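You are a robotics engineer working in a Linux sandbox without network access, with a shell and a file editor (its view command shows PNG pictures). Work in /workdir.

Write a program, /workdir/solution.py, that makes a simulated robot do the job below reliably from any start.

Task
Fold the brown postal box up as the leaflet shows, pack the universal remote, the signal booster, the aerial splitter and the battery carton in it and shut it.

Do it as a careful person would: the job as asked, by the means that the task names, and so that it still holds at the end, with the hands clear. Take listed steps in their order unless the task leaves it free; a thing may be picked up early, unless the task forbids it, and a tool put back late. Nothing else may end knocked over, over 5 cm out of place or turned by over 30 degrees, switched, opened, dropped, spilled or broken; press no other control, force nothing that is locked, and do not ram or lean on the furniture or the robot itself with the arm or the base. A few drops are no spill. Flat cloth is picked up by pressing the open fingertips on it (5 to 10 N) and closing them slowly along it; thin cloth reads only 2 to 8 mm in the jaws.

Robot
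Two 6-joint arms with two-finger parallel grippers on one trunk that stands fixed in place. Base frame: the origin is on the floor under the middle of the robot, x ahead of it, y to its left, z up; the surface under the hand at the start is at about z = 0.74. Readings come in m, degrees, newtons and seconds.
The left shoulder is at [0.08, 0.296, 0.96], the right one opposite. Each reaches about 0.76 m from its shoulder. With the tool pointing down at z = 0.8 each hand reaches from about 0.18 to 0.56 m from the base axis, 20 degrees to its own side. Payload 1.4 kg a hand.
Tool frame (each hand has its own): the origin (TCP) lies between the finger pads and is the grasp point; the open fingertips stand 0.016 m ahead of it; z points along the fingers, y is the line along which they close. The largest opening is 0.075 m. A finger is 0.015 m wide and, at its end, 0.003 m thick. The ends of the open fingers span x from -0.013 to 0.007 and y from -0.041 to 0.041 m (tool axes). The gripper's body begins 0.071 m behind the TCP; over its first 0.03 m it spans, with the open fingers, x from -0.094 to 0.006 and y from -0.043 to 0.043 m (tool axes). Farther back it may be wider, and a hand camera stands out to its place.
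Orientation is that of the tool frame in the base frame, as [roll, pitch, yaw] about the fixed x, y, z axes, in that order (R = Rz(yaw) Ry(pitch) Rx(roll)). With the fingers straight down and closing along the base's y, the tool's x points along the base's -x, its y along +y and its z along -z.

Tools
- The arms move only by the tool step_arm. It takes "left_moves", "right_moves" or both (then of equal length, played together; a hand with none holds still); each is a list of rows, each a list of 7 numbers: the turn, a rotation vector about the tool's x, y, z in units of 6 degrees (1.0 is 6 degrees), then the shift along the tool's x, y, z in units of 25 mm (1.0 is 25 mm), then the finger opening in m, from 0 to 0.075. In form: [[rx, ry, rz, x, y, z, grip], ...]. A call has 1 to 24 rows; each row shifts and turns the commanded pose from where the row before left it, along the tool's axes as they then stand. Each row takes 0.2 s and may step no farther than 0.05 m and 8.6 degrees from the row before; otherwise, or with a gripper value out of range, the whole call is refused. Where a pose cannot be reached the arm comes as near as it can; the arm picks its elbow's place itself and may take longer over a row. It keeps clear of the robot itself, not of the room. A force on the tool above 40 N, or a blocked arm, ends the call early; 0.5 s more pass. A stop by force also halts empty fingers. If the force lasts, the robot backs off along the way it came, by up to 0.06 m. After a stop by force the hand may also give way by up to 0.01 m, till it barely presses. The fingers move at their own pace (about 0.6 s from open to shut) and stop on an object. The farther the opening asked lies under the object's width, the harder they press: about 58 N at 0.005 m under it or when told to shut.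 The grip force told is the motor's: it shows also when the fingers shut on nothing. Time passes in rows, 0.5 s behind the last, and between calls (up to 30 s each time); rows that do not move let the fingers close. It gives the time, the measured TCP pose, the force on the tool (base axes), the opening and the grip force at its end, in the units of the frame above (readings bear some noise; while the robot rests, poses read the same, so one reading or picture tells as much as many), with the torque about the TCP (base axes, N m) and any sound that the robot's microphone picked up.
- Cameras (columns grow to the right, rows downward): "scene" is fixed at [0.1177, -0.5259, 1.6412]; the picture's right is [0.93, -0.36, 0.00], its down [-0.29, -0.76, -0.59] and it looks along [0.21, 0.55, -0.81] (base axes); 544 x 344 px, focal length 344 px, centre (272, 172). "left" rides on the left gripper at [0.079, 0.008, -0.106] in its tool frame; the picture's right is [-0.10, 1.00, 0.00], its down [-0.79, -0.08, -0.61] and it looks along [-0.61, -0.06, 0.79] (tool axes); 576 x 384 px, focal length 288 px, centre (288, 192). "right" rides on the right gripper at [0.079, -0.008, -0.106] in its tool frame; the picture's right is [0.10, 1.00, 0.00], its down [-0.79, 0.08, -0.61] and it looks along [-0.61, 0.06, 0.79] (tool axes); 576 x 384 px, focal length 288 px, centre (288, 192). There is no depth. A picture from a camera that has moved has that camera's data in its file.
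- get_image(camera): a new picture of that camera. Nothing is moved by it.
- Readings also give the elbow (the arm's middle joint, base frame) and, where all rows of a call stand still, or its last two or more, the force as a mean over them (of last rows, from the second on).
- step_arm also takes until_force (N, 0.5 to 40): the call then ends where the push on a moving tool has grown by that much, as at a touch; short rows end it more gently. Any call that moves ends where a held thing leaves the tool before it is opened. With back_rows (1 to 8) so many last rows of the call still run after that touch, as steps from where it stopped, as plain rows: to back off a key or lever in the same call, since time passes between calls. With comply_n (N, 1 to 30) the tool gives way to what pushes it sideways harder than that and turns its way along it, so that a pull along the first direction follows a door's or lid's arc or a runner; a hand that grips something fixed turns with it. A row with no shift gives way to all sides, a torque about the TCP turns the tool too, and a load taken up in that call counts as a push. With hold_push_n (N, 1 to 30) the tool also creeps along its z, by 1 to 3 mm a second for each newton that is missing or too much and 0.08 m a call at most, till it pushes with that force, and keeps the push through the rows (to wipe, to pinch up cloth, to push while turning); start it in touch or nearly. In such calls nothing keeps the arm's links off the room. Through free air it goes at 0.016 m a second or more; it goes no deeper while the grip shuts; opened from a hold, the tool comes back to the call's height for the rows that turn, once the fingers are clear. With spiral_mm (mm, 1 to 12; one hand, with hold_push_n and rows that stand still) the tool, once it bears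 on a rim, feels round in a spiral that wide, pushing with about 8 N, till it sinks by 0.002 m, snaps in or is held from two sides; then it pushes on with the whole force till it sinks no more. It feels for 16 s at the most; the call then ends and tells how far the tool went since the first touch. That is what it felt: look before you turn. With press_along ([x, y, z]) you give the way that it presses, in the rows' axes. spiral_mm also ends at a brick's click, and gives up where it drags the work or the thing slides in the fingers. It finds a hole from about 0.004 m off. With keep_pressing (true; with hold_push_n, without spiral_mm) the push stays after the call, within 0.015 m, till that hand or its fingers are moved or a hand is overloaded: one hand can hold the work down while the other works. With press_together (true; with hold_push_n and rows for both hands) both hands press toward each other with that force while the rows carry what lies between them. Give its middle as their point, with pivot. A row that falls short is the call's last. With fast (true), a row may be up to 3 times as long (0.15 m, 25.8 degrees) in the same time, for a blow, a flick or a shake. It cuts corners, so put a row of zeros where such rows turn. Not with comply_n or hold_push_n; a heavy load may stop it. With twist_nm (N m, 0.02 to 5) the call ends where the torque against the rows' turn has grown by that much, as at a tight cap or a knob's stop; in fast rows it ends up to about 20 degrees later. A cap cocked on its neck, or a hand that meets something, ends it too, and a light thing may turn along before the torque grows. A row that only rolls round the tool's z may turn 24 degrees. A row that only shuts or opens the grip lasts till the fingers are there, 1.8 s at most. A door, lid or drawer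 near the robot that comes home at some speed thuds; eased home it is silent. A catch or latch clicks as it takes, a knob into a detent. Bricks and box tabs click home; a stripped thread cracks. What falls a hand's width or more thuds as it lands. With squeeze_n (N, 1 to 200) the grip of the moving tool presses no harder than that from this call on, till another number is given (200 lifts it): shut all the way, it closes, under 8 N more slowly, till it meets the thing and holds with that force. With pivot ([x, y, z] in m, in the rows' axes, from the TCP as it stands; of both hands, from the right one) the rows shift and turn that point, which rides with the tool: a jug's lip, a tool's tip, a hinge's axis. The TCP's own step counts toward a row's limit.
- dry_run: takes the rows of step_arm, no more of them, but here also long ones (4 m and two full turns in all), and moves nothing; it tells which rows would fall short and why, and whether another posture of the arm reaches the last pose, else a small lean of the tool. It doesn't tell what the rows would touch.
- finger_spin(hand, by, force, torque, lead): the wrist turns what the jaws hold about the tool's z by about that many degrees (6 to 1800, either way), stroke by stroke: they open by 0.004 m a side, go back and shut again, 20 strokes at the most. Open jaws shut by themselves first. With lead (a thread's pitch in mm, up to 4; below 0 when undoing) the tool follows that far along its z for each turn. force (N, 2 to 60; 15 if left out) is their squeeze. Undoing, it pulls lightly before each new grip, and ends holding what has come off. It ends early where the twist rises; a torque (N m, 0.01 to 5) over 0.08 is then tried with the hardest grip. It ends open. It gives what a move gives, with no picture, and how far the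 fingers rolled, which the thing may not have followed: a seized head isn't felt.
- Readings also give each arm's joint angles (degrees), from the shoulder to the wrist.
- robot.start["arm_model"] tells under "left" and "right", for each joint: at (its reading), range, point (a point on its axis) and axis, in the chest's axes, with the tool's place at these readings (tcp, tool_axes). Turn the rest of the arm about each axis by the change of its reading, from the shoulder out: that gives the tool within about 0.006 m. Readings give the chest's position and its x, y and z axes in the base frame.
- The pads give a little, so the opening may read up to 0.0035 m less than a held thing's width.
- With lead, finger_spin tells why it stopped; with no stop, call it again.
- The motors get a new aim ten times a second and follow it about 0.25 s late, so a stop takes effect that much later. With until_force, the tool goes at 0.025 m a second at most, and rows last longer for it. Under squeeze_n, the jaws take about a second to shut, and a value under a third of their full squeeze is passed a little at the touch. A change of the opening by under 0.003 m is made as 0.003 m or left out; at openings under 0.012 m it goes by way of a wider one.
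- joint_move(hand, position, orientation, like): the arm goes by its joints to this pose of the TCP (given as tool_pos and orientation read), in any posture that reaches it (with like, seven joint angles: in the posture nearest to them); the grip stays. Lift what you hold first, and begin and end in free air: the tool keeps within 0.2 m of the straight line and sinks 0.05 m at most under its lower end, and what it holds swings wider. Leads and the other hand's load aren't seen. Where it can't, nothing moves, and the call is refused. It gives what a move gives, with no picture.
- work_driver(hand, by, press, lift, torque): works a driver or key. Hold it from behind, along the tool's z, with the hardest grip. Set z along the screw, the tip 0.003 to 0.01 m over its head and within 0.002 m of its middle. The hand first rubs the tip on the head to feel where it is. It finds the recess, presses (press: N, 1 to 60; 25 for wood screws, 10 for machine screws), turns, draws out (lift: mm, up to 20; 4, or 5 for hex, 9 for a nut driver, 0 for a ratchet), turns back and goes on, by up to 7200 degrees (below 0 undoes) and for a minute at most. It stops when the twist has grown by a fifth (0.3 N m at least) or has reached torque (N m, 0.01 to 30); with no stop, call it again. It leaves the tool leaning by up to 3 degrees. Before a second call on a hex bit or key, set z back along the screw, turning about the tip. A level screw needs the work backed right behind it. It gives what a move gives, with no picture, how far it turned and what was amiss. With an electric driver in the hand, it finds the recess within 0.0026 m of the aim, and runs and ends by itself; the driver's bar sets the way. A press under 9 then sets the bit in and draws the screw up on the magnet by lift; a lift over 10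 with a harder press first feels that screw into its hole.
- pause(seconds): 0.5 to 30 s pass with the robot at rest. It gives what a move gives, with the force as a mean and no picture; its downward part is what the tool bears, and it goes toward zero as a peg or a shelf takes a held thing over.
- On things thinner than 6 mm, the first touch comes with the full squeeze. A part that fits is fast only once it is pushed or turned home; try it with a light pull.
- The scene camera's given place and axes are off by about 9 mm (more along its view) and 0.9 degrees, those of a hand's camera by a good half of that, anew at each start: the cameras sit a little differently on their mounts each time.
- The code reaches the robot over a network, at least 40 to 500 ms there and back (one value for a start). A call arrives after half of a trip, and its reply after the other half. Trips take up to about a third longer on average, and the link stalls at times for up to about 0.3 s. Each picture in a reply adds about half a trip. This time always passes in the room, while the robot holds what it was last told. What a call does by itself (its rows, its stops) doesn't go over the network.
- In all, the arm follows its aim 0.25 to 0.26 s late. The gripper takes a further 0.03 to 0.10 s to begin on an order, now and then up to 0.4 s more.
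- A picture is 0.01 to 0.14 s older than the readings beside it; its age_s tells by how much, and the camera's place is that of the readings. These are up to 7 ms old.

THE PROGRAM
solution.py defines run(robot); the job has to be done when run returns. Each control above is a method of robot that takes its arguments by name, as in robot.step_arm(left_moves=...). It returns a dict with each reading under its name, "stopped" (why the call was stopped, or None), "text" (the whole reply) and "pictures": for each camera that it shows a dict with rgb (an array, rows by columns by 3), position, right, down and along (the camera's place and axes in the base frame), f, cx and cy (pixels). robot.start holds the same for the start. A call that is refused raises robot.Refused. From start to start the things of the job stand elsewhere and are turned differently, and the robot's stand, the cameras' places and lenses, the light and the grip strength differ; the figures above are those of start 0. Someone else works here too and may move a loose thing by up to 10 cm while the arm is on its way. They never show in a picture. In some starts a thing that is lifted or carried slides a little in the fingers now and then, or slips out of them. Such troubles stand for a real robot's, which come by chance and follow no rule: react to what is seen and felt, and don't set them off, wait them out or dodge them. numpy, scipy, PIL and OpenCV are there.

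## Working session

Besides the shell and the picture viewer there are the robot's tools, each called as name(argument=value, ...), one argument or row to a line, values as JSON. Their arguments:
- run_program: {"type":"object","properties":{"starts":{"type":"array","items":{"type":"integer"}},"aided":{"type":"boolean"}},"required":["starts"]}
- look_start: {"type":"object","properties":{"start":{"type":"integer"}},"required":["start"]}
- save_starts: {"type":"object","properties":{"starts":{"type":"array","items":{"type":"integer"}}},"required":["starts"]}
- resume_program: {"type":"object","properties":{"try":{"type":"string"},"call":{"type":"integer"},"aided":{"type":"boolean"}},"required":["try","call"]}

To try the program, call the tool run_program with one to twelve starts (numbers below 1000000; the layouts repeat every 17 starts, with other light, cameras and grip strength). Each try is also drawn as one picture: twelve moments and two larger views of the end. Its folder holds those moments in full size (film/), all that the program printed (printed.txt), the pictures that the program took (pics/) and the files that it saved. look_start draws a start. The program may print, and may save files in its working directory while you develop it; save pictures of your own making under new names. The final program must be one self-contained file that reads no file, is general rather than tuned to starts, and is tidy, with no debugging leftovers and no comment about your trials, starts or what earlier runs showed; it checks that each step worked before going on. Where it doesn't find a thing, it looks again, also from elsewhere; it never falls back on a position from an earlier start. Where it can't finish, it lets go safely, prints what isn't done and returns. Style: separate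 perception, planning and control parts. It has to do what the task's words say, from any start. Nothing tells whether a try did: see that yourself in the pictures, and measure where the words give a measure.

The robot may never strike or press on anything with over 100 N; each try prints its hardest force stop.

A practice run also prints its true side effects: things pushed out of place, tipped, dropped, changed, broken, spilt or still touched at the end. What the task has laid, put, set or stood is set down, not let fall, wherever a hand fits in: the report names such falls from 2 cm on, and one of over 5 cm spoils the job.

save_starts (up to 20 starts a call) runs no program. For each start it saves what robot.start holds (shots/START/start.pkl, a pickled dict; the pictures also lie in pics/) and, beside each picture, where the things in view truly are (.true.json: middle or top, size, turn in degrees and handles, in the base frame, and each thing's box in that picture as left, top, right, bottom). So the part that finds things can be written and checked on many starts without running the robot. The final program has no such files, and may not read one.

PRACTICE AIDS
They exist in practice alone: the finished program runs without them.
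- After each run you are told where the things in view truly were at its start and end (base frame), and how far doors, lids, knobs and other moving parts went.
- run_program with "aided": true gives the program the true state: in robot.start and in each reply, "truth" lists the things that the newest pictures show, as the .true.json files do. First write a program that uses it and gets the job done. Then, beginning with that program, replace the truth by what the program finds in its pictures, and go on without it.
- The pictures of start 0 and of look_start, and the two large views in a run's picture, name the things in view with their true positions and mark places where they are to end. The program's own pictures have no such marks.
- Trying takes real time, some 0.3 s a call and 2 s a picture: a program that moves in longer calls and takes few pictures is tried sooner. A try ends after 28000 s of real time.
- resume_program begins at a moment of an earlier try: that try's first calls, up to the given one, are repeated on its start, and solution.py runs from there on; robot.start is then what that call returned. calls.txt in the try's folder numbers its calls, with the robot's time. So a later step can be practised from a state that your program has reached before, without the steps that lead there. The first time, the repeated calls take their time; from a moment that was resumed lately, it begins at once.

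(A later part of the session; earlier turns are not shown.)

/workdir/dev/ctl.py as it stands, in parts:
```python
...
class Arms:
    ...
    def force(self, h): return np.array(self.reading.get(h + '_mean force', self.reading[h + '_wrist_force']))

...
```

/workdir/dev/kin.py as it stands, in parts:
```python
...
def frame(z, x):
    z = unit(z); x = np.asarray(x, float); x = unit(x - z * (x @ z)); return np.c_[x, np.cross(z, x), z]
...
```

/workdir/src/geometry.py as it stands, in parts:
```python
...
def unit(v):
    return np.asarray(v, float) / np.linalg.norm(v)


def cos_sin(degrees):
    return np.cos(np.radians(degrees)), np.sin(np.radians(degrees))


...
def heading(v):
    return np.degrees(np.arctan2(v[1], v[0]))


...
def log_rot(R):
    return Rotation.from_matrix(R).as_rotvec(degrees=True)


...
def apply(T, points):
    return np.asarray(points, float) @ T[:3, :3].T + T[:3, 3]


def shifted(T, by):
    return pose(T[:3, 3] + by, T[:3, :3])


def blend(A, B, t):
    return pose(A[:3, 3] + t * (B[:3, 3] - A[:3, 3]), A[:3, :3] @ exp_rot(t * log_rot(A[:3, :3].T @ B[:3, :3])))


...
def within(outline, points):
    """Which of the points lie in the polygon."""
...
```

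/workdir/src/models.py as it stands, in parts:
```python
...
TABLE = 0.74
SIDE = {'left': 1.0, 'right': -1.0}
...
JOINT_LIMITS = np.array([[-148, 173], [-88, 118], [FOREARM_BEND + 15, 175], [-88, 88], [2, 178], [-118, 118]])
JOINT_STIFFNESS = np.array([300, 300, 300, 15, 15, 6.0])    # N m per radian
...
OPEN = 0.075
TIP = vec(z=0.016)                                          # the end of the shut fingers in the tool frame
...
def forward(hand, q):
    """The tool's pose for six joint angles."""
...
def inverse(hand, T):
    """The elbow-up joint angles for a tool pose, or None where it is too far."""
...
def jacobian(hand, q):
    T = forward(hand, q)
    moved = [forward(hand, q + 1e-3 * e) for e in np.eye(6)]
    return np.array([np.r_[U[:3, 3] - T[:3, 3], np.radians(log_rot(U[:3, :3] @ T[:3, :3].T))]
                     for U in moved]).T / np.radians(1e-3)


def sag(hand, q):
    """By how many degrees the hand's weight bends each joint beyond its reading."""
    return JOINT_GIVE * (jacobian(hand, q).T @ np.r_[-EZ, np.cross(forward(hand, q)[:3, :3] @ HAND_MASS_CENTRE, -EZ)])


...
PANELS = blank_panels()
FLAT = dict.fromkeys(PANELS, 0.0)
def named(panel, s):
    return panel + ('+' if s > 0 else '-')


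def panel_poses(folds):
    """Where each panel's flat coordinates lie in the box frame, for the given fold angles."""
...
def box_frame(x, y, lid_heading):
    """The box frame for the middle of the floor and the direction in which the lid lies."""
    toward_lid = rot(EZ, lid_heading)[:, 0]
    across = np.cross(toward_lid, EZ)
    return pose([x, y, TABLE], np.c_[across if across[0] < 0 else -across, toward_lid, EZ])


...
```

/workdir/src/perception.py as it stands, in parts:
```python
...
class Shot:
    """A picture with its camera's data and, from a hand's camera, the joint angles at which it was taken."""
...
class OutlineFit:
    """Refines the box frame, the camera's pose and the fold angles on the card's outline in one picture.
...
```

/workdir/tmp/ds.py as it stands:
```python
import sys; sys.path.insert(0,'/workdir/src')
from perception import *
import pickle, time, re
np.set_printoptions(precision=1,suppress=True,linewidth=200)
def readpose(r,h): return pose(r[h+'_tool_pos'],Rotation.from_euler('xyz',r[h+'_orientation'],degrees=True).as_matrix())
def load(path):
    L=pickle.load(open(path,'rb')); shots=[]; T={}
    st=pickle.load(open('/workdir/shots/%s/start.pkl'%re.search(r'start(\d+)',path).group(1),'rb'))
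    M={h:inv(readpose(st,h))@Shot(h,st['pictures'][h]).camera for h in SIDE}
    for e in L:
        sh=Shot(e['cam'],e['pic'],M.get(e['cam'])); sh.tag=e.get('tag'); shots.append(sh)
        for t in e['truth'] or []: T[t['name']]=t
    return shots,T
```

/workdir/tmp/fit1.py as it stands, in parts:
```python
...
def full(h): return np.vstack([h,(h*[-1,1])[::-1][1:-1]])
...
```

```bash
cd /workdir && cat > src/control.py <<'E'
from perception import *

# ======================================================================================================================
# Control
# ======================================================================================================================


class Trouble(Exception):
    """A step has not worked out."""


class Aim:
    """A wanted tool pose in the base frame, with the opening and the force that a point of the tool is to exert."""

    def __init__(self, T, grip=None, force=(0, 0, 0), point=TIP):
        self.T, self.grip, self.force, self.point = T, grip, np.array(force, float), point


class Arm:
    """One arm's readings, its calibration, and the pose that it was last told."""

    def __init__(self, name, start):
        self.name = name
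        self.update(start)
        self.commanded, self.grip = self.read, OPEN
        self.given_mount = self.mount = inv(self.read) @ Shot(name, start['pictures'][name]).camera
        self.offsets, self.gains, self.hidden = np.zeros(6), np.ones(3), None
        self.shift, self.twist = vec(), np.eye(3)

    def update(self, reading):
        own = {key[len(self.name) + 1:]: value for key, value in reading.items() if key.startswith(self.name)}
        self.read = pose(own['tool_pos'], Rotation.from_euler('xyz', own['orientation'], degrees=True).as_matrix())
        self.joints = inverse(self.name, self.read)
        if self.joints is None:
            self.joints = np.delete(own['joint angles'], 2)
        self.opening, self.force = own['opening'], np.array(own.get('mean force', own['wrist_force']))

    def modelled(self, joints):
        return forward(self.name, joints + self.offsets + sag(self.name, joints))

    def pose(self):
        """Where the tool truly is: by the calibration, and by what the last look has added to it."""
        T = self.modelled(self.joints)
        return pose(T[:3, 3] + self.shift, self.twist @ T[:3, :3])

    def command(self, aim):
        """The pose to command so that the soft joints put the tool at the aim and exert its force there."""
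        T = pose(aim.T[:3, 3] - self.shift, self.twist.T @ aim.T[:3, :3])
        q = inverse(self.name, T)
        if q is None:
            raise Trouble(f'the {self.name} arm cannot reach {T[:3, 3].round(2)}')
        torque = jacobian(self.name, q).T @ np.r_[aim.force, np.cross(T[:3, :3] @ aim.point, aim.force)]
        return forward(self.name, q - self.offsets - sag(self.name, q) + np.degrees(torque / JOINT_STIFFNESS))

    def track(self, aims, step, by_joints):
        """The rows' poses and openings that lead through the aims."""
        rows, last, grip = [], self.commanded, self.grip
        for aim in aims if isinstance(aims, list) else [aims]:
            T, before, grip = self.command(aim), grip, grip if aim.grip is None else aim.grip
            a, b = inverse(self.name, last), inverse(self.name, T)
            if b is None:
                raise Trouble(f'the {self.name} arm cannot reach {T[:3, 3].round(2)}')
            for count in range(1, 200):
                shares = np.arange(count + 1) / count
                way = [forward(self.name, a + t * (b - a)) if by_joints and a is not None else blend(last, T, t)
                       for t in shares]
                if all(distance <= step and angle <= 8 for distance, angle in map(gap, way, way[1:])):
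                    break
            rows += [(P, before + t * (grip - before) if grip else 0) for P, t in zip(way[1:], shares[1:])]
            last = T
        return rows

    def row(self, T, grip):
        """The step_arm row toward a pose."""
        distance, angle = gap(self.commanded, T)
        T = blend(self.commanded, T, 1 / max(1, distance / 0.049, angle / 8.5))
        D = inv(self.commanded) @ T
        self.commanded, self.grip = T, float(np.clip(grip, 0, OPEN))
        return [*(log_rot(D[:3, :3]) / 6).tolist(), *(D[:3, 3] / 0.025).tolist(), self.grip]


class Rig:
    """The robot: moves both arms and takes pictures."""

    def __init__(self, robot):
        self.robot = robot
        self.arms = {name: Arm(name, robot.start) for name in SIDE}
        self.clicks = 0

    def note(self, reading):
        self.clicks += reading['text'].count('click')
        for arm in self.arms.values():
            arm.update(reading)
        return reading

    def play(self, tracks, **options):
        """Plays {arm: [(pose, opening), ...]}, a row for each. Returns whether a held thing left the fingers."""
        count = max(len(track) for track in tracks.values())
        tracks = {arm: track + track[-1:] * (count - len(track)) for arm, track in tracks.items()}
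        done, slipped = 0, False
        while done < count:
            rows = {arm.name + '_moves': [arm.row(*row) for row in track[done:done + 24]] for arm, track in tracks.items()}
            reading = self.note(self.robot.step_arm(**rows, **options))
            stopped = reading['stopped'] or ('a pose is out of reach' if 'out of reach' in reading['text'] else None)
            if not stopped:
                done += 24
                continue
            for arm in self.arms.values():      # a stop leaves both arms where they are, so both are led on again
                tracks.setdefault(arm, [(arm.commanded, arm.grip)] * count)
                arm.commanded = arm.read
            if 'held thing' not in stopped:
                raise Trouble(stopped)
            if self.carrying:
                raise Trouble(f'the {self.carrying} slipped out of the fingers')
            row = re.search(r'row (\d+)', stopped)
            done = min(done + max(1, int(row.group(1)) - 1 if row else 1), count - 1)

    carrying = None

    def move(self, plans, step=0.03, rest=0, by_joints=False, **options):
        """Leads each arm through its aims, at most `step` a row, and stays for `rest` rows."""
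        tracks = {arm: arm.track(aims, step, by_joints) for arm, aims in plans.items()}
        self.play({arm: rows + rows[-1:] * rest for arm, rows in tracks.items()}, **options)

    def travel(self, plans, rest=0):
        """A longer move through free air."""
        for arm in plans:
            arm.shift, arm.twist = vec(), np.eye(3)
        self.move(plans, step=0.045, rest=rest, by_joints=True)

    def rise(self, *arms, height=0.11):
        poses = {arm: arm.pose() for arm in arms}
        self.move({arm: Aim(shifted(T, vec(z=max(0, TABLE + height - T[2, 3])))) for arm, T in poses.items()})

    def wait(self, seconds):
        self.note(self.robot.pause(seconds=seconds))

    def shoot(self, arm):
        shot = Shot(arm.name, self.robot.get_image(camera=arm.name)['pictures'][arm.name], arm.given_mount)
        if shot.joints is None:
            shot.joints = arm.joints
        arm.joints = shot.joints
        return self.located(shot)

    def located(self, shot):
        """The shot with its camera's pose and colours by the calibration."""
        arm = self.arms[shot.name]
        shot.camera, shot.gains = arm.modelled(shot.joints) @ arm.mount, arm.gains
        return shot


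class Workplace(Rig):
    """The robot with what it knows of the table, the box and the things."""

    def __init__(self, robot):
        super().__init__(robot)
        self.box = self.front_hand = self.lid_hand = self.edge = self.leaflet = None
        self.folds, self.doubts = dict(FLAT), dict(FLAT)
        self.places, self.packed = {}, []

    def expect(self, angles, doubt):
        self.folds.update(angles)
        self.doubts.update(dict.fromkeys(angles, doubt))

    def aim(self, place, R, point=TIP, grip=None, force=(0, 0, 0)):
        """Puts a point of the tool at a place of the box frame (mm), with the tool's axes R in that frame."""
        handed = np.array([1, np.linalg.det(self.box).round(), 1])
        return Aim(self.box @ pose(np.asarray(place) * MM - R @ point, R * handed), grip, self.box[:3, :3] @ force,
                   point * handed)

    def look(self, arm, guesses=({},), slide=(0.003, 1.0)):
        """Brings the box's place, its folds and the arm's pose up to date by a picture from that hand."""
        shot = self.shoot(arm)
        fit = max((OutlineFit(shot, shot.camera, self.box, {**self.folds, **guess}, self.doubts, slide, (0.0015, 0.4),
                              (20, 10, 5, 3)) for guess in guesses), key=lambda fit: fit.merit)
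        self.fit = fit
        if fit.against > max(15, 0.6 * fit.support):
            raise Trouble('the box is not where, or not as, it was last seen')
        if fit.support >= 12:
            seen, modelled = fit.camera @ inv(arm.mount), shot.camera @ inv(arm.mount)
            arm.shift, arm.twist = seen[:3, 3] - modelled[:3, 3], seen[:3, :3] @ modelled[:3, :3].T
            self.box, self.folds = fit.box, fit.folds
            self.doubts = {name: doubt and max(doubt, 1.5) for name, doubt in fit.doubts.items()}
        return shot
E
cat > src/folding.py <<'E'
from planning import *

# ======================================================================================================================
# Steps: folding the box
# ======================================================================================================================


def stand_by(w, *arms):
    """Takes the hands up and to their own sides."""
    w.rise(*arms)
    w.travel({arm: Aim(gaze(0.30, 0.33 * SIDE[arm.name], 0.93)) for arm in arms})


class Hold:
    """A shut hand that presses the box down at a spot while the other one works."""

    def __init__(self, w, arm, spot, tilt=32, push=20):
        self.w, self.arm, self.spot, self.push = w, arm, spot, push
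        self.R = tool(EX, EY if arm is w.front_hand else -EY, tilt)

    def at(self, height, push=0.0):
        return self.w.aim(self.spot + vec(z=height), self.R, grip=0, force=vec(z=-push))

    def __enter__(self):
        self.w.travel({self.arm: self.at(75)})
        self.w.move({self.arm: self.at(12)})
        self.w.move({self.arm: [self.at(3), self.at(3, self.push)]}, step=0.006)
        return self

    def __exit__(self, trouble, *_):
        if trouble is None:
            self.w.move({self.arm: [self.at(3), self.at(12)]}, step=0.01)
            self.w.move({self.arm: self.at(90)})


def slide_box(w, goal):
    """Slides the box over the table under one fingertip of each hand."""
    spots = {w.front_hand: (vec(20, -110, 3), tool(EX, EY, 20)), w.lid_hand: (vec(20, 190, 3), tool(EX, -EY, 20))}

    def aims(frame, height=0, push=0.0, ahead=None):
        result = {}
        for arm, (spot, R) in spots.items():
            place = apply(frame, (spot + vec(z=height)) * MM)
            drag = 0 if ahead is None else 0.3 * unit(apply(ahead, spot * MM) - place + 1e-9)
            result[arm] = w.aim(apply(inv(w.box), place) / MM, w.box[:3, :3].T @ goal[:3, :3] @ R, grip=0)
            result[arm].force = push * (drag - EZ)
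        return result

    def through(*stages):
        return {arm: [stage[arm] for stage in stages] for arm in spots}

    w.travel(aims(w.box, 75), rest=2)
    w.look(w.lid_hand)
    start, (distance, angle) = w.box, gap(w.box, goal)
    shares = np.linspace(0, 1, int(max(distance / 0.012, angle / 3)) + 2)[1:]
    w.move(aims(start, 9))
    w.move(through(aims(start), aims(start, push=14)), step=0.006)
    way = through(*[aims(blend(start, goal, t), 0, 14, blend(start, goal, t + 0.01)) for t in shares])
    w.move(way, step=0.015, rest=1)
    last = {arm: way[arm][-1] for arm in spots}
    for arm, aim in last.items():
        aim.T[:2, 3] += (apply(goal, spots[arm][0] * MM) - apply(arm.pose(), TIP))[:2]
    w.move(last, rest=1)
    w.move(through(aims(goal, push=14), aims(goal), aims(goal, 9)), step=0.01)
    w.move(aims(goal, 140), rest=2)
    w.box = goal
    w.look(w.lid_hand, slide=(0.008, 2.0))


def bring_box(w, goal):
    for _ in range(4):
        distance, angle = gap(w.box, goal)
        if distance < 0.01 and angle < 3.5:
            return
        slide_box(w, goal)
    raise Trouble('the box does not slide to its place')


def lift_edge(w, arm, edge, inward, along, top=24, push=29):
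    """Gives a flat panel a first bend: one finger pins the card down while the other pinches its edge and rolls it up."""
    def at(roll, opening, grip, force, z=3, inset=72):
        R = tool(along, -inward, roll)
        return w.aim(edge + inward * inset + vec(z=z), R, pad(R, -inward, (opening + 3) * MM), grip * MM, vec(z=-force))

    w.travel({arm: at(-3, 75, 75, 0, 75, 74)})
    for z in (16, 10):
        w.move({arm: at(-3, 75, 75, 0, z, 74)}, rest=2)
        w.look(arm)
    w.move({arm: [at(-3, 75, 75, 0, inset=74), at(-4, 75, 75, push, inset=74)]}, step=0.004)
    rows = [(-3.4, 73, 72), (-2.8, 71, 69), (-2.2, 70, 66), (-1.6, 70, 63), (-1, 70, 60), (0, 70, 57), (2, 70, 0), (5, 69, 0)]
    rows += [(roll, 69 - roll ** 2 / 150, 0) for roll in np.linspace(5, top, int(top / 4.5))[1:]]
    w.move({arm: [at(*row, push) for row in rows]}, squeeze_n=15)
    caught = arm.opening > 0.057
    w.move({arm: [at(top, 70, 75, push / 2, 3, 70), at(top, 75, 75, 0, 3, 70), at(top - 5, 75, 75, 0, 12, 68),
                  at(0, 75, 75, 0, 30, 66)]}, rest=1, squeeze_n=200)
    return caught


class Panel:
    """A side, a wing or the flap: a panel that is raised by a finger's pad and bent well past its angle."""

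    def __init__(self, w, name, arm, hinge, inward, depth, along):
        self.w, self.name, self.arm, self.hinge, self.inward, self.depth, self.along = w, name, arm, hinge, inward, depth, along
        self.R = tool(along, inward, 8) if name == 'flap' else tool(along, 8 * inward - 15 * along, 17)
        self.point = pad(self.R, inward)

    def start(self):
        """The first bend, unless the panel has it already."""
        w, edge = self.w, self.hinge - self.inward * self.depth - self.along * (0 if self.name == 'flap' else 7)
        for attempt in range(4):
            if w.folds[self.name] > 5:
                return
            caught = lift_edge(w, self.arm, edge, self.inward, self.along, push=29 + attempt)
            w.expect({self.name: 10 if caught else 0}, 3)
            w.look(self.arm)
        raise Trouble(f'the edge of the {self.name} does not come up')

    def beside(self, angle, overlap, back=0.0, push=0.0):
        """The pad on the panel's edge, its end reaching `overlap` below it."""
        c, s = cos_sin(angle)
        place = self.hinge - self.inward * (self.depth * c + 1.5 * s + back) + vec(z=1.5 + max(self.depth * s - overlap, 0.5))
        return self.w.aim(place, self.R, self.point, OPEN, self.inward * push)

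    def on(self, angle, push=0.0, back=0.0):
        """The finger on the panel's outer face."""
        spot = (self.hinge - self.inward * (self.depth - 11))[:2]
        place, normal = against(self.name, {**self.w.folds, self.name: angle}, spot, self.R, self.point)
        return self.w.aim(place - back * normal, self.R, self.point, OPEN, normal * push)

    def ready(self):
        if self.w.folds[self.name] < 45:
            self.w.move({self.arm: self.beside(self.w.folds[self.name], -15, 9)})

    def bend(self, angle, push, rest):
        """Raises the panel, bends it to that angle for `rest` rows and lets it spring back."""
        w, arm, start = self.w, self.arm, self.w.folds[self.name]
        if start < 70:
            w.move({arm: [self.beside(start, -15, 9), self.beside(start, 0, 9)]}, rest=2)
            w.look(arm)
            start = w.folds[self.name]
            overlap = min(14, self.depth * cos_sin(start)[1] - 1)
            way = [self.beside(start, overlap, 6), self.beside(start, overlap, 0, 4)]
            way += [self.beside(a, np.interp(a, [start, start + 40], [overlap, 14]), 0, 4) for a in np.arange(start + 7, 80, 9)]
        else:
            w.move({arm: self.beside(start - 10, -20, 10)})
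            way = [self.beside(start - 10, 14, 10)]
        way += [self.on(a, np.interp(a, [90, 135, max(angle, 136)], [4, 6, push])) for a in np.linspace(90, angle, 8)]
        w.move({arm: way}, step=0.012, rest=rest)
        w.move({arm: [self.on(a, 0, 3) for a in np.arange(angle - 10, 85, -15)] + [self.on(78, 0, 8)]}, step=0.015)

    def measure(self, expected):
        """The panel's angle, from where its top edge stands out against the table."""
        w = self.w
        w.move({self.arm: [self.beside(78, -45, 8),
                           w.aim(self.hinge + self.inward * 45 + self.along * 10 + vec(z=100), tool(self.along))]}, rest=2)
        w.expect({self.name: expected}, 8)
        w.look(self.arm, [{self.name: angle} for angle in (expected, 60, 30, 8)], slide=(0.002, 0.7))
        return w.folds[self.name]


def raise_side(w, s):
    side = Panel(w, named('side', s), w.front_hand, vec(s * 101.5, -25), vec(-s), 49.3, -EY)
    w.travel({w.lid_hand: w.aim(vec(20, 150, 110), tool(EX, -EY, 32), grip=0)})
    side.start()
    side.ready()
    with Hold(w, w.lid_hand, vec(10, 55)):
        for angle, push, rest in ((156, 20, 14), (160, 25, 20), (163, 28, 24)):
            side.bend(angle, push, rest)
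            w.expect({named('front ear', s): -28, named('back ear', s): -28}, 8)
            if side.measure(87) > 82:
                return
    raise Trouble(f'the {side.name} does not stay up')


def fold_ear(w, arm, s, end, top=160):
    """Sweeps an ear round into the box with the outer finger's pad."""
    name = named('front ear' if end < 0 else 'back ear', s)

    def at(angle, up=0.0, push=0.0, opening=None):
        R = rot(EY, s * np.interp(angle, [50, 150], [5, -14])) @ tool(end * EY, -end * EY, 38)
        opening = opening or np.interp(angle, [-30, 10, 70, 110], [0.065, 0.04, 0.03, 0.014])
        point = pad(R, vec(-s), opening)
        place, normal = against(name, {**w.folds, name: angle}, (s * 116, end * 122), R, point)
        return w.aim(place + vec(z=up), R, point, opening, normal * push)

    w.travel({arm: at(-55, 60)}, rest=2)
    w.look(arm)
    angles = np.r_[np.arange(-40, 100, 14), np.linspace(100, top, 6)]
    w.move({arm: [at(-55)] + [at(a, push=np.interp(a, [-40, 0, 160], [0, 1.5, 3])) for a in angles]}, step=0.015, rest=3)
    w.move({arm: [at(top - back, up, 0, 0.014) for back, up in ((15, 5), (35, 12), (55, 25), (65, 70))]}, step=0.02, rest=2)
    w.expect({name: 86}, 3)
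    w.expect({named('side', s): w.folds[named('side', s)] - 4}, 5)
    w.look(arm, [{name: 86}, {name: 10}, {name: -28}])
    if w.folds[name] < 60:
        raise Trouble(f'the {name} has not gone in')


def square_side(w, arm, s):
    """Nudges a side, which the ears have drawn outward, upright again."""
    R = tool(EY, -EY, 30)

    def at(x, z, push=0.0):
        return w.aim(vec(s * x, 25, z), R, pad(R, vec(-s), 0.04), 0.04, vec(-s * push))

    w.move({arm: [at(122, 85), at(122, 33)]})
    w.move({arm: [at(108, 33), at(101, 33, 3)]}, step=0.008, rest=3)
    w.move({arm: [at(118, 33), at(118, 85)]})
    w.expect({named('side', s): 88}, 4)


def fold_ears(w):
    for end, worker, holder, spot in ((-1, w.front_hand, w.lid_hand, vec(20, 60)), (1, w.lid_hand, w.front_hand, vec(22, -32))):
        todo = [s for s in (-1, 1) if w.folds[named('front ear' if end < 0 else 'back ear', s)] < 60]
        if todo:
            w.travel({worker: w.aim(vec(0, end * 170, 120), tool(end * EY, -end * EY, 20))})
            with Hold(w, holder, spot):
                for s in todo:
                    fold_ear(w, worker, s, end)
                w.rise(worker)


def square_sides(w):
    arm = w.lid_hand
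    view = w.aim(vec(0, 90, 170), tool(EY), grip=OPEN)
    w.travel({arm: view})
    with Hold(w, w.front_hand, vec(22, -30)):
        todo = (1, -1)
        for _ in range(3):
            for s in todo:
                square_side(w, arm, s)
            w.travel({arm: view}, rest=2)
            w.look(arm)
            todo = [s for s in (1, -1) if w.folds[named('side', s)] < 84]
            if not todo:
                return
    raise Trouble('the sides lean outward')


def at_front(w, y, z, tilt, opening, force=(0, 0, 0), grip=None):
    """The front hand with the end of its inner finger at y, z."""
    R = tool(EX, EY, tilt)
    return w.aim(vec(12, y, z), R, pad(R, -EY, opening * MM), opening * MM if grip is None else grip, force)


def roll_front(w, arm):
    """Scoops the front wall up and rolls its upper part over the ears."""
    def rising(angle):
        c, s = cos_sin(angle)
        return at_front(w, -81.7 - 80 * c - 5 * s, 1.5 + 80 * s - 5 * c, np.interp(angle, [30, 90], [SCOOP, 15]), 0, vec(0, s, c) * 2.5)

    def rolling(angle, opening):
        (c, s), off = cos_sin(angle), np.interp(angle, [0, 90], [5, 1.5])
        return at_front(w, -79 + 32 * s - off * c, 53 + 32 * c + off * s, 10, opening,
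                        vec(0, c, -s) * np.interp(angle, [0, 40], [3, 5]))

    w.move({arm: [at_front(w, -205, 30, SCOOP, 0), at_front(w, -200, 8, SCOOP, 0)]}, rest=2)
    w.look(arm)
    w.move({arm: [at_front(w, y, 2, SCOOP, 0) for y in (-195, -175)] + [rising(a) for a in range(10, 91, 10)]}, step=0.015, rest=1)
    w.move({arm: [rolling(*row) for row in ((15, 0), (30, 20), (45, 35), (60, 45), (75, 50), (85, 52))]}, step=0.01, rest=1)


SCOOP = 45


def lock_front(w, arm):
    """Folds the inner wall down, clamps the double wall and presses its tabs into their slots."""
    def at(*row, **more):
        return at_front(w, *row, **more)

    w.move({arm: [at(-46, 50, 6, 41, (0, 0, -5)), at(-46, 40, 3, 39, (0, 0, -5))]}, step=0.004, rest=1)
    if arm.force[2] > 25:
        raise Trouble('the inner wall is caught on an ear')
    w.move({arm: [at(-46, 25, 0, 38, (0, 0, -4)), at(-47, 10, 0, 36, (0, 0, -2))]}, step=0.005, rest=2)
    w.move({arm: [at(-55, 10, 0, 28), at(-61, 10, 0, 22)]}, step=0.003, rest=2)
    w.clicks = 0
    w.move({arm: at(-73.4, 11, 0, 9.8, grip=0)}, step=0.003, rest=5)
    for z, squeeze in ((10, 20), (8, 12), (7, 7)):
        w.move({arm: at(-73.4, z, 0, 9.8, grip=0)}, step=0.002, rest=6, squeeze_n=squeeze)
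    w.move({arm: [at(-73.4, 11, 0, 9.8), at(-68, 12, 0, 22), at(-68, 62, 0, 22)]}, rest=1, squeeze_n=200)
    w.move({arm: [at(-76, 62, 0, 0), at(-76, 54, 0, 0), at(-76, 52, 0, 0, (0, 0, -12))]}, step=0.005, rest=2)
    w.move({arm: at(-76, 52, 0, 0, (0, 0, -28))}, step=0.004, rest=3)
    w.move({arm: [at(-76, 54, 0, 0), at(-76, 100, 0, 0)]})


def fold_front(w):
    arm = w.front_hand
    w.travel({w.lid_hand: w.aim(vec(20, 150, 110), tool(EX, -EY, 32), grip=0)})
    for attempt in range(5):
        if w.folds['inner'] + w.folds['rim'] > 6:
            break
        if attempt == 4:
            raise Trouble('the edge of the front wall does not come up')
        caught = lift_edge(w, arm, vec(18, -185.3), EY, EX, top=33, push=29 + attempt)
        w.expect({'inner': 12 if caught else 0, 'rim': 3 if caught else 0}, 3)
        w.look(arm)
    with Hold(w, w.lid_hand, vec(20, 15)):
        roll_front(w, arm)
        w.expect({'front': 90, 'rim': 90, 'inner': 90}, 2)
        lock_front(w, arm)
        w.expect({'side+': 90, 'side-': 90, 'front ear+': 90, 'front ear-': 90}, 2)
    if w.clicks < 2:
        raise Trouble('the tabs of the front wall have not clicked')


def fold_lid_panel(w, panel, attempts, expected, least):
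    w.travel({w.front_hand: w.aim(vec(15, 60, 130), tool(EX, EY, 32), grip=0)})
    panel.start()
    panel.ready()
    with Hold(w, w.front_hand, vec(15, 150)):
        for attempt in attempts:
            panel.bend(*attempt)
            if panel.measure(expected) > least:
                return
    raise Trouble(f'the {panel.name} does not stay up')


def fold_wing(w, s):
    wing = Panel(w, named('wing', s), w.lid_hand, vec(s * 96.8, 238), vec(-s), 41.6, EY)
    fold_lid_panel(w, wing, ((165, 11, 10), (168, 14, 18), (172, 18, 24)), 95, 91)


def fold_flap(w):
    """The flap is left short of square: it then presses on the front wall from inside and keeps the lid shut."""
    flap = Panel(w, 'flap', w.lid_hand, vec(15, 283.5), -EY, 41.5, EX)
    fold_lid_panel(w, flap, ((128, 6, 6), (134, 6, 8), (142, 7, 10)), 68, 60)


# ======================================================================================================================
# Steps: shutting the lid
# ======================================================================================================================

def swing_lid(w, arm):
    """Swings the lid up by a wing and back, which leaves it far enough off the table for a finger to get under it."""
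    def at(angle, grip, up=0):
        back = np.interp(angle, [0, 20, 50, 90], [0, 13, 32, 54])
        wing = panel_poses({**w.folds, 'back': back, 'lid': angle - back})['wing+']
        return w.aim(apply(wing, vec(116, 228, 1.5) * MM) / MM + vec(z=up), tool(EY, -EY, 34 - angle), grip=grip)

    w.travel({arm: at(0, 0.04, 50)}, rest=2)
    w.look(arm)
    w.move({arm: [at(0, 0.04), at(0, 0)]}, rest=4)
    w.move({arm: [at(a, 0) for a in np.linspace(6, 52, 8)]}, step=0.025, rest=3)
    w.move({arm: [at(a, 0) for a in np.linspace(52, 20, 5)] + [at(20, 0.04)]}, step=0.025, rest=3)
    w.move({arm: at(20, 0.04, 60)}, rest=1)
    w.expect({'back': 13, 'lid': 7}, 4)
    w.expect({'wing+': w.folds['wing+'] - 3}, 4)


def sweep_lid(w, arm):
    """Gets under the lid and sweeps it over: the back wall comes upright and the lid hangs over the box."""
    R = tool(EX, -EY, 45)

    def under(back, lid, spot):
        place, normal = against('lid', {**w.folds, 'back': back, 'lid': lid}, (0, spot), R, TIP)
        return w.aim(place, R, grip=0, force=normal)

    w.travel({arm: w.aim(vec(0, 305, 110), R, grip=0)})
    rows = [(13, 7, 262), (22, 13, 262), (32, 18, 262), (43, 24, 260), (56, 28, 255), (68, 28, 235), (78, 30, 215),
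            (85, 37, 212), (88, 47, 212), (88, 58, 212)]
    w.move({arm: [w.aim(vec(0, 300, 8), R), w.aim(vec(0, 275, 6), R)] + [under(*row) for row in rows]}, step=0.025, rest=1)
    w.expect({'back': 89}, 2)
    w.expect({'lid': 55}, 5)


def astride(w, lid, flap, lever=28, push=(0, 0), up=0.0):
    """One finger's end on the lid and the other's on the flap, for these fold angles."""
    poses = panel_poses({**w.folds, 'back': 88.5, 'lid': lid, 'flap': flap})
    upper, lower = (apply(poses[name], vec(0, y) * MM) / MM + vec(z=up) for name, y in (('lid', 263.5), ('flap', 283.5 + lever)))
    span = upper - lower
    return w.aim(upper - span / 2, tool(EX, EY, heading(span[1:])), grip=np.linalg.norm(span) * MM, force=(0, push[0], -push[1]))


def shut_lid(w):
    front, back = w.front_hand, w.lid_hand
    rim = Hold(w, front, vec(0, -79.5, 49), tilt=42, push=14)
    w.travel({front: rim.at(50)}, rest=2)
    w.look(front)
    rim.__enter__()
    swing_lid(w, back)
    sweep_lid(w, back)

    upright = tool(EX, EY, 25)
    w.move({front: [rim.at(3), w.aim(rim.spot + vec(0, -15, 12), rim.R), w.aim(vec(0, -125, 100), upright),
                    w.aim(vec(0, -110, 165), upright, grip=0.05)]}, step=0.025, rest=2)
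    w.look(front)
    w.move({front: [astride(w, 55, 60, 38, up=25)] + [astride(w, lid, 60, 33, (0, 1)) for lid in (56, 61, 66)]}, step=0.01, rest=2)
    w.expect({'lid': 66}, 4)

    def behind(y, z, push=0.0):
        return w.aim(vec(0, y, z), tool(EX, -EY, 22), force=vec(z=-push))

    w.move({back: [Aim(shifted(back.pose(), w.box[:3, :3] @ vec(0, 0.08, 0.02))), behind(135, 70), behind(116, 22)]}, rest=2)
    w.look(back)
    w.move({back: [behind(95, 7), behind(80, 5), behind(80, 0), behind(80, 0, 20)]}, step=0.008, rest=1)

    w.move({front: [astride(w, 66, flap, 28, (push, 1)) for flap, push in ((68, 0), (78, 1), (88, 2.5), (98, 4), (108, 5), (120, 6))]},
           step=0.006, rest=3)
    w.move({front: [astride(w, *row) for row in ((70, 120, 28, (6, 1.5)), (74, 118, 27, (6, 1.5)), (78, 116, 25, (6, 2)),
                                                 (80.5, 112, 21, (6, 3)), (83, 106, 16, (6, 4)))]}, step=0.008, rest=2)
    w.move({front: [astride(w, *row) for row in ((83.5, 75, 18, (2, 4)), (84, 45, 26, (0, 4)), (85, 20, 36, (0, 4)))]},
           step=0.008, rest=2)
    w.move({front: [astride(w, lid, 20, 38, (0, 4)) for lid in (88, 92)]}, step=0.006, rest=4)
    w.move({front: [astride(w, 92, 20, 38, up=up) for up in (5, 30, 90)]}, step=0.015)
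    w.move({back: [behind(80, 0), behind(100, 12), behind(150, 110)]}, step=0.02)
    w.expect({'back': 88, 'lid': 92, 'flap': 88}, 3)
E
cat > src/planning.py <<'E'
from control import *

# ======================================================================================================================
# Planning
# ======================================================================================================================

# ---- How the fingers meet the card -----------------------------------------------------------------------------------

def tool(x, toward=None, tilt=0.0):
    """Fingers down with the tool's x along x, then tilted so that they point that much toward a level direction."""
    R = np.c_[x, np.cross(-EZ, x), -EZ]
    return R if toward is None else rot(np.cross(-EZ, unit(toward)), tilt) @ R


def gaze(x, y, z, facing=0.0, tilt=0.0, lean=0.0):
    """A tool pose whose camera looks toward a heading."""
    ahead = rot(EZ, facing)[:, 0]
    return pose([x, y, z], rot(ahead, lean) @ tool(-ahead, ahead, tilt))


def pad(R, facing, opening=OPEN):
    """The end of the finger whose pad faces that way, in the tool frame."""
    return vec(0, -np.sign(R[:, 1] @ facing) * opening / 2, TIP[2])


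def finger_surface():
    """Points on the pad and the back of the finger on the +y side, with the jaws shut."""
    points = []
    for up in np.arange(0, 62, 2.0):
        thickness = np.interp(up, [0, 16, 36, 61], [3, 5, 11, 25])
        for x in np.linspace(-6 - up, 6.5, 7 + int(up / 2)):
            points += [(x, 0, 16 - up), (x, np.interp(x, [-6 - up, -6], [3, thickness]), 16 - up)]
    return np.array(points) * MM


FINGER = finger_surface()


def against(name, folds, spot, R, point):
    """Where a finger's end is when the finger touches a panel's outer face near a spot, and the face's inward normal."""
    T = panel_poses(folds)[name]
    finger = np.vstack([FINGER * [1, side, 1] - TIP for side in ([np.sign(point[1])] if point[1] else [1, -1])])
    surface = finger @ (T[:3, :3].T @ R).T + vec(*spot) * MM
    depth = surface[within(PANELS[name][3], surface[:, :2]), 2].max()
    return apply(T, vec(*spot) * MM - depth * EZ) / MM, T[:3, 2]
E
cat > tmp/rehearse.py <<'E'
from ds import *
from folding import *
import folding
st=pickle.load(open('/workdir/shots/0/start.pkl','rb'))
class R0: start=st
class Mock(Workplace):
    def play(s,tracks,**o):
        for arm,tr in tracks.items():
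            for T,g in tr: s.rec.append((arm.name,inv(s.ref)@T))
            arm.commanded=arm.read=tr[-1][0]; arm.grip=tr[-1][1]; arm.joints=inverse(arm.name,arm.read); arm.opening=0.062; arm.force=vec()
        s.clicks=2
    def look(s,*a,**k): pass
    def travel(s,plans,rest=0):
        s.play({a:[(a.command(p),a.grip if p.grip is None else p.grip)] for a,p in plans.items()})
def record():
    w=Mock(R0); w.box=w.ref=box_frame(0.37,0.06,-90); w.front_hand,w.lid_hand=w.arms['left'],w.arms['right']; out={}
    for n,f in (('far',lambda:raise_side(w,-1)),('near',lambda:raise_side(w,1)),('ears',lambda:fold_ears(w)),('sq',lambda:square_sides(w)),('front',lambda:fold_front(w)),('w+',lambda:fold_wing(w,1)),('w-',lambda:fold_wing(w,-1)),('flap',lambda:fold_flap(w)),('shut',lambda:shut_lid(w))):
        w.rec=[]; f(); out[n]=w.rec
    return out
if __name__=='__main__':
    out=record(); pickle.dump(out,open('rec.pkl','wb'))
    xs=np.arange(.30,.461,.02); ys=np.arange(-.08,.17,.04)
    print('x',xs*100)
    for n,rec in out.items():
        print(n,len(rec))
        for y in ys:
            row=[]
            for x in xs:
                B=box_frame(x,y,-90); m=99;why=''
                for h,T in rec[::2]:
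                    q=inverse(h,B@T)
                    d=np.minimum(q-JOINT_LIMITS[:,0],JOINT_LIMITS[:,1]-q) if q is not None else np.full(6,-99)
                    if d.min()<m: m=d.min(); why=h[0]+str(d.argmin()+1)
                row.append('%3.0f%s'%(m,why))
            print('  y%5.2f'%y,*row)
E
cd tmp && time python3 rehearse.py
```

```text
x [30. 32. 34. 36. 38. 40. 42. 44. 46.]
far 120
  y-0.08 -99l1 -99l1 -99l1 -99l1 -99l1 -99l1 -99l1 -99l1 -99l1
  y-0.04   7l3 -99l1 -99l1 -99l1 -99l1 -99l1 -99l1 -99l1 -99l1
  y 0.00  22l4  17l4   3l3 -99l1 -99l1 -99l1 -99l1 -99l1 -99l1
  y 0.04  28l4  25l4  20l4  11l3 -99l1 -99l1 -99l1 -99l1 -99l1
  y 0.08  33l4  29l4  26l4  21l4  15l3 -99l1 -99l1 -99l1 -99l1
  y 0.12  33l4  31l4  29l4  26l4  21l4  14l3 -99l1 -99l1 -99l1
  y 0.16  34l4  32l4  29l4  27l4  24l4  19l4   3l3 -99l1 -99l1
near 116
  y-0.08  26l4  23l4  20l4  16l4  11l4   5l4 -99l1 -99l1 -99l1
  y-0.04  32l4  29l4  26l4  23l4  19l4  15l4  11l4   5l4 -99l1
  y 0.00  36l4  34l4  31l4  28l4  25l4  21l4  18l4  13l4   8l4
  y 0.04  30l3  32l3  34l3  32l4  29l4  26l4  22l4  19l4  15l4
  y 0.08  21l3  24l3  26l3  29l3  32l4  29l4  26l4  22l4  19l4
  y 0.12  14l3  16l3  19l3  22l3  26l3  30l3  28l4  25l4  22l4
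  y 0.16   7l3  10l3  13l3  17l3  21l3  25l3  29l3  27l4  20r3
ears 193
  y-0.08  -1r3   3r3   8r3  12r3  17r3  19l3  -1l3 -99l1 -99l1
  y-0.04   2r3   5r3  10r3  14r3  18r3  23r3  12l3 -99l1 -99l1
  y 0.00   6r3  10r3  14r3  18r3  22r3  26r3  19l3  -3l3 -99l1
  y 0.04   2l3   6l3  10l3  14l3  19l3  23l3  13r3 -99r1 -99l1
  y 0.08  -1l3   3l3   8l3  12l3  17l3  20r3   1r3 -99r1 -99l1
  y 0.12  -0l3   4l3   9l3  13l3  18l3   7r3 -99r1 -99r1 -99l1
  y 0.16  -0l6   3l6   5l6   7l6   8r3 -99r1 -99r1 -99r1 -99l1
sq 61
  y-0.08  19r3  22r3  23r4  22r4  21r4  19r4  17r4  15r4  12r4
  y-0.04  23r4  22r4  21r4  20r4  19r4  17r4  14r4  12r4   4r3
  y 0.00  22r4  21r4  19r4  18r4  16r4  14r4  11r4   7r4 -99r1
  y 0.04  19r4  18r4  16r4  14r4  12r4   9r4   5r4 -99r1 -99r1
  y 0.08  16r4  14r4  12r4   9r4   6r4   1r4 -99r1 -99r1 -99r1
  y 0.12  10r4   8r4   5r4   0r4 -13r3 -99r1 -99r1 -99r1 -99r1
  y 0.16   1r4  -5r4 -99r1 -99r1 -99r1 -99r1 -99r1 -99r1 -99r1
front 173
  y-0.08  14l4  12l4  10l4   7l4   3l4  -2l4 -99l1 -99l1 -99l1
  y-0.04  21l4  20l4  18l4  15l4  13l4   9l4   5l4  -1l4 -99l1
  y 0.00  28l4  26l4  25l4  23l4  20l4  18l4  15l4  11l4   5l4
  y 0.04  34l4  33l4  31l4  29l4  27l4  25l4  22l4  19l4  15l4
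  y 0.08  40l3  39l4  37l4  36l4  34l4  31l4  29l4  26l4  22l4
  y 0.12  37l4  35l4  34l4  32l4  30l4  28l4  25l4  22l4  19l4
  y 0.16  29l4  28l4  26l4  24l4  22l4  20l4  17l4  14l4   1r3
w+ 112
  y-0.08   3r3   7r3  11r3  15r3   4l3 -99l1 -99l1 -99l1 -99l1
  y-0.04   1r3   5r3   9r3  14r3  18r3  19l3   5l3 -99l1 -99l1
  y 0.00   3r3   6r3  10r3  15r3  19r3  23r3  27l3  15l3  -4l3
  y 0.04   7r3  10r3  14r3  18r3  22r3  26r3  29r4  26r4  21l3
  y 0.08  13r3  16r3  19r3  22r3  26r3  30r3  27r4  24r4  21r4
  y 0.12  20r3  23r3  26r3  29r3  31r4  28r4  25r4  21r4  18r4
  y 0.16  28r3  31r3  33r3  31r4  28r4  25r4  21r4  18r4  13r4
w- 113
  y-0.08  23r6  23r6  23l3  13l3  -2l3 -99l1 -99l1 -99l1 -99l1
  y-0.04  30r6  28r4  26r4  23r4  20r4  15l3  -1l3 -99l1 -99r1
  y 0.00  31r4  29r4  27r4  24r4  21r4  17r4  13r4  -2r3 -99r1
  y 0.04  33r4  30r4  28r4  25r4  22r4  18r4  13r4 -99r1 -99r1
  y 0.08  33r4  31r4  28r4  25r4  22r4  18r4   9r3 -99r1 -99r1
  y 0.12  34r4  31r4  28r4  25r4  21r4  14r3 -99r1 -99r1 -99r1
  y 0.16  32r4  29r4  25r4  20r4  12r3 -99r1 -99r1 -99r1 -99r1
flap 102
  y-0.08  39l3  33l3  26l3  17l3   4l3 -99l1 -99l1 -99l1 -99l1
  y-0.04  39r3  41r4  40r4  36l3  28l3  19l3   5l3 -99l1 -99l1
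  y 0.00  39r3  41r4  40r4  39r4  37r4  35l3  27l3  15l3  -4l3
  y 0.04  40r3  40r4  39r4  38r4  36r4  35r4  32r4  30r4  21l3
  y 0.08  40r4  39r4  38r4  37r4  35r4  33r4  31r4  28r4  25r4
  y 0.12  39r4  38r4  37r4  35r4  33r4  31r4  29r4  26r4  23r4
  y 0.16  37r4  36r4  35r4  33r4  31r4  29r4  25r4  22r4  17r4
shut 179
  y-0.08  -3r6  -0r6   2r6   5r6   6l4  -6l3 -99l1 -99l1 -99l1
  y-0.04  13r6  14r6  16r6  17l4  13l4   9l4   3l4 -99l1 -99l1
  y 0.00  11r3  16r3  20r3  20l4  18l4  14l4  10l4   4l4 -99l1
  y 0.04  10r3  14r3  19r3  23l4  20l4  18l4  14l4  10l4   4l4
  y 0.08  11r3  16r3  20r4  19r4  18r4  17r4  15r4  14l4   9l4
  y 0.12  15r3  15r4  15r4  14r4  12r4  11r4   9r4   7r4   4r4
  y 0.16  10r4   9r4   8r4   7r4   5r4   3r4   0r4  -3r4  -9r4
real	0m4.364s
user	0m4.430s
sys	0m0.061s
```

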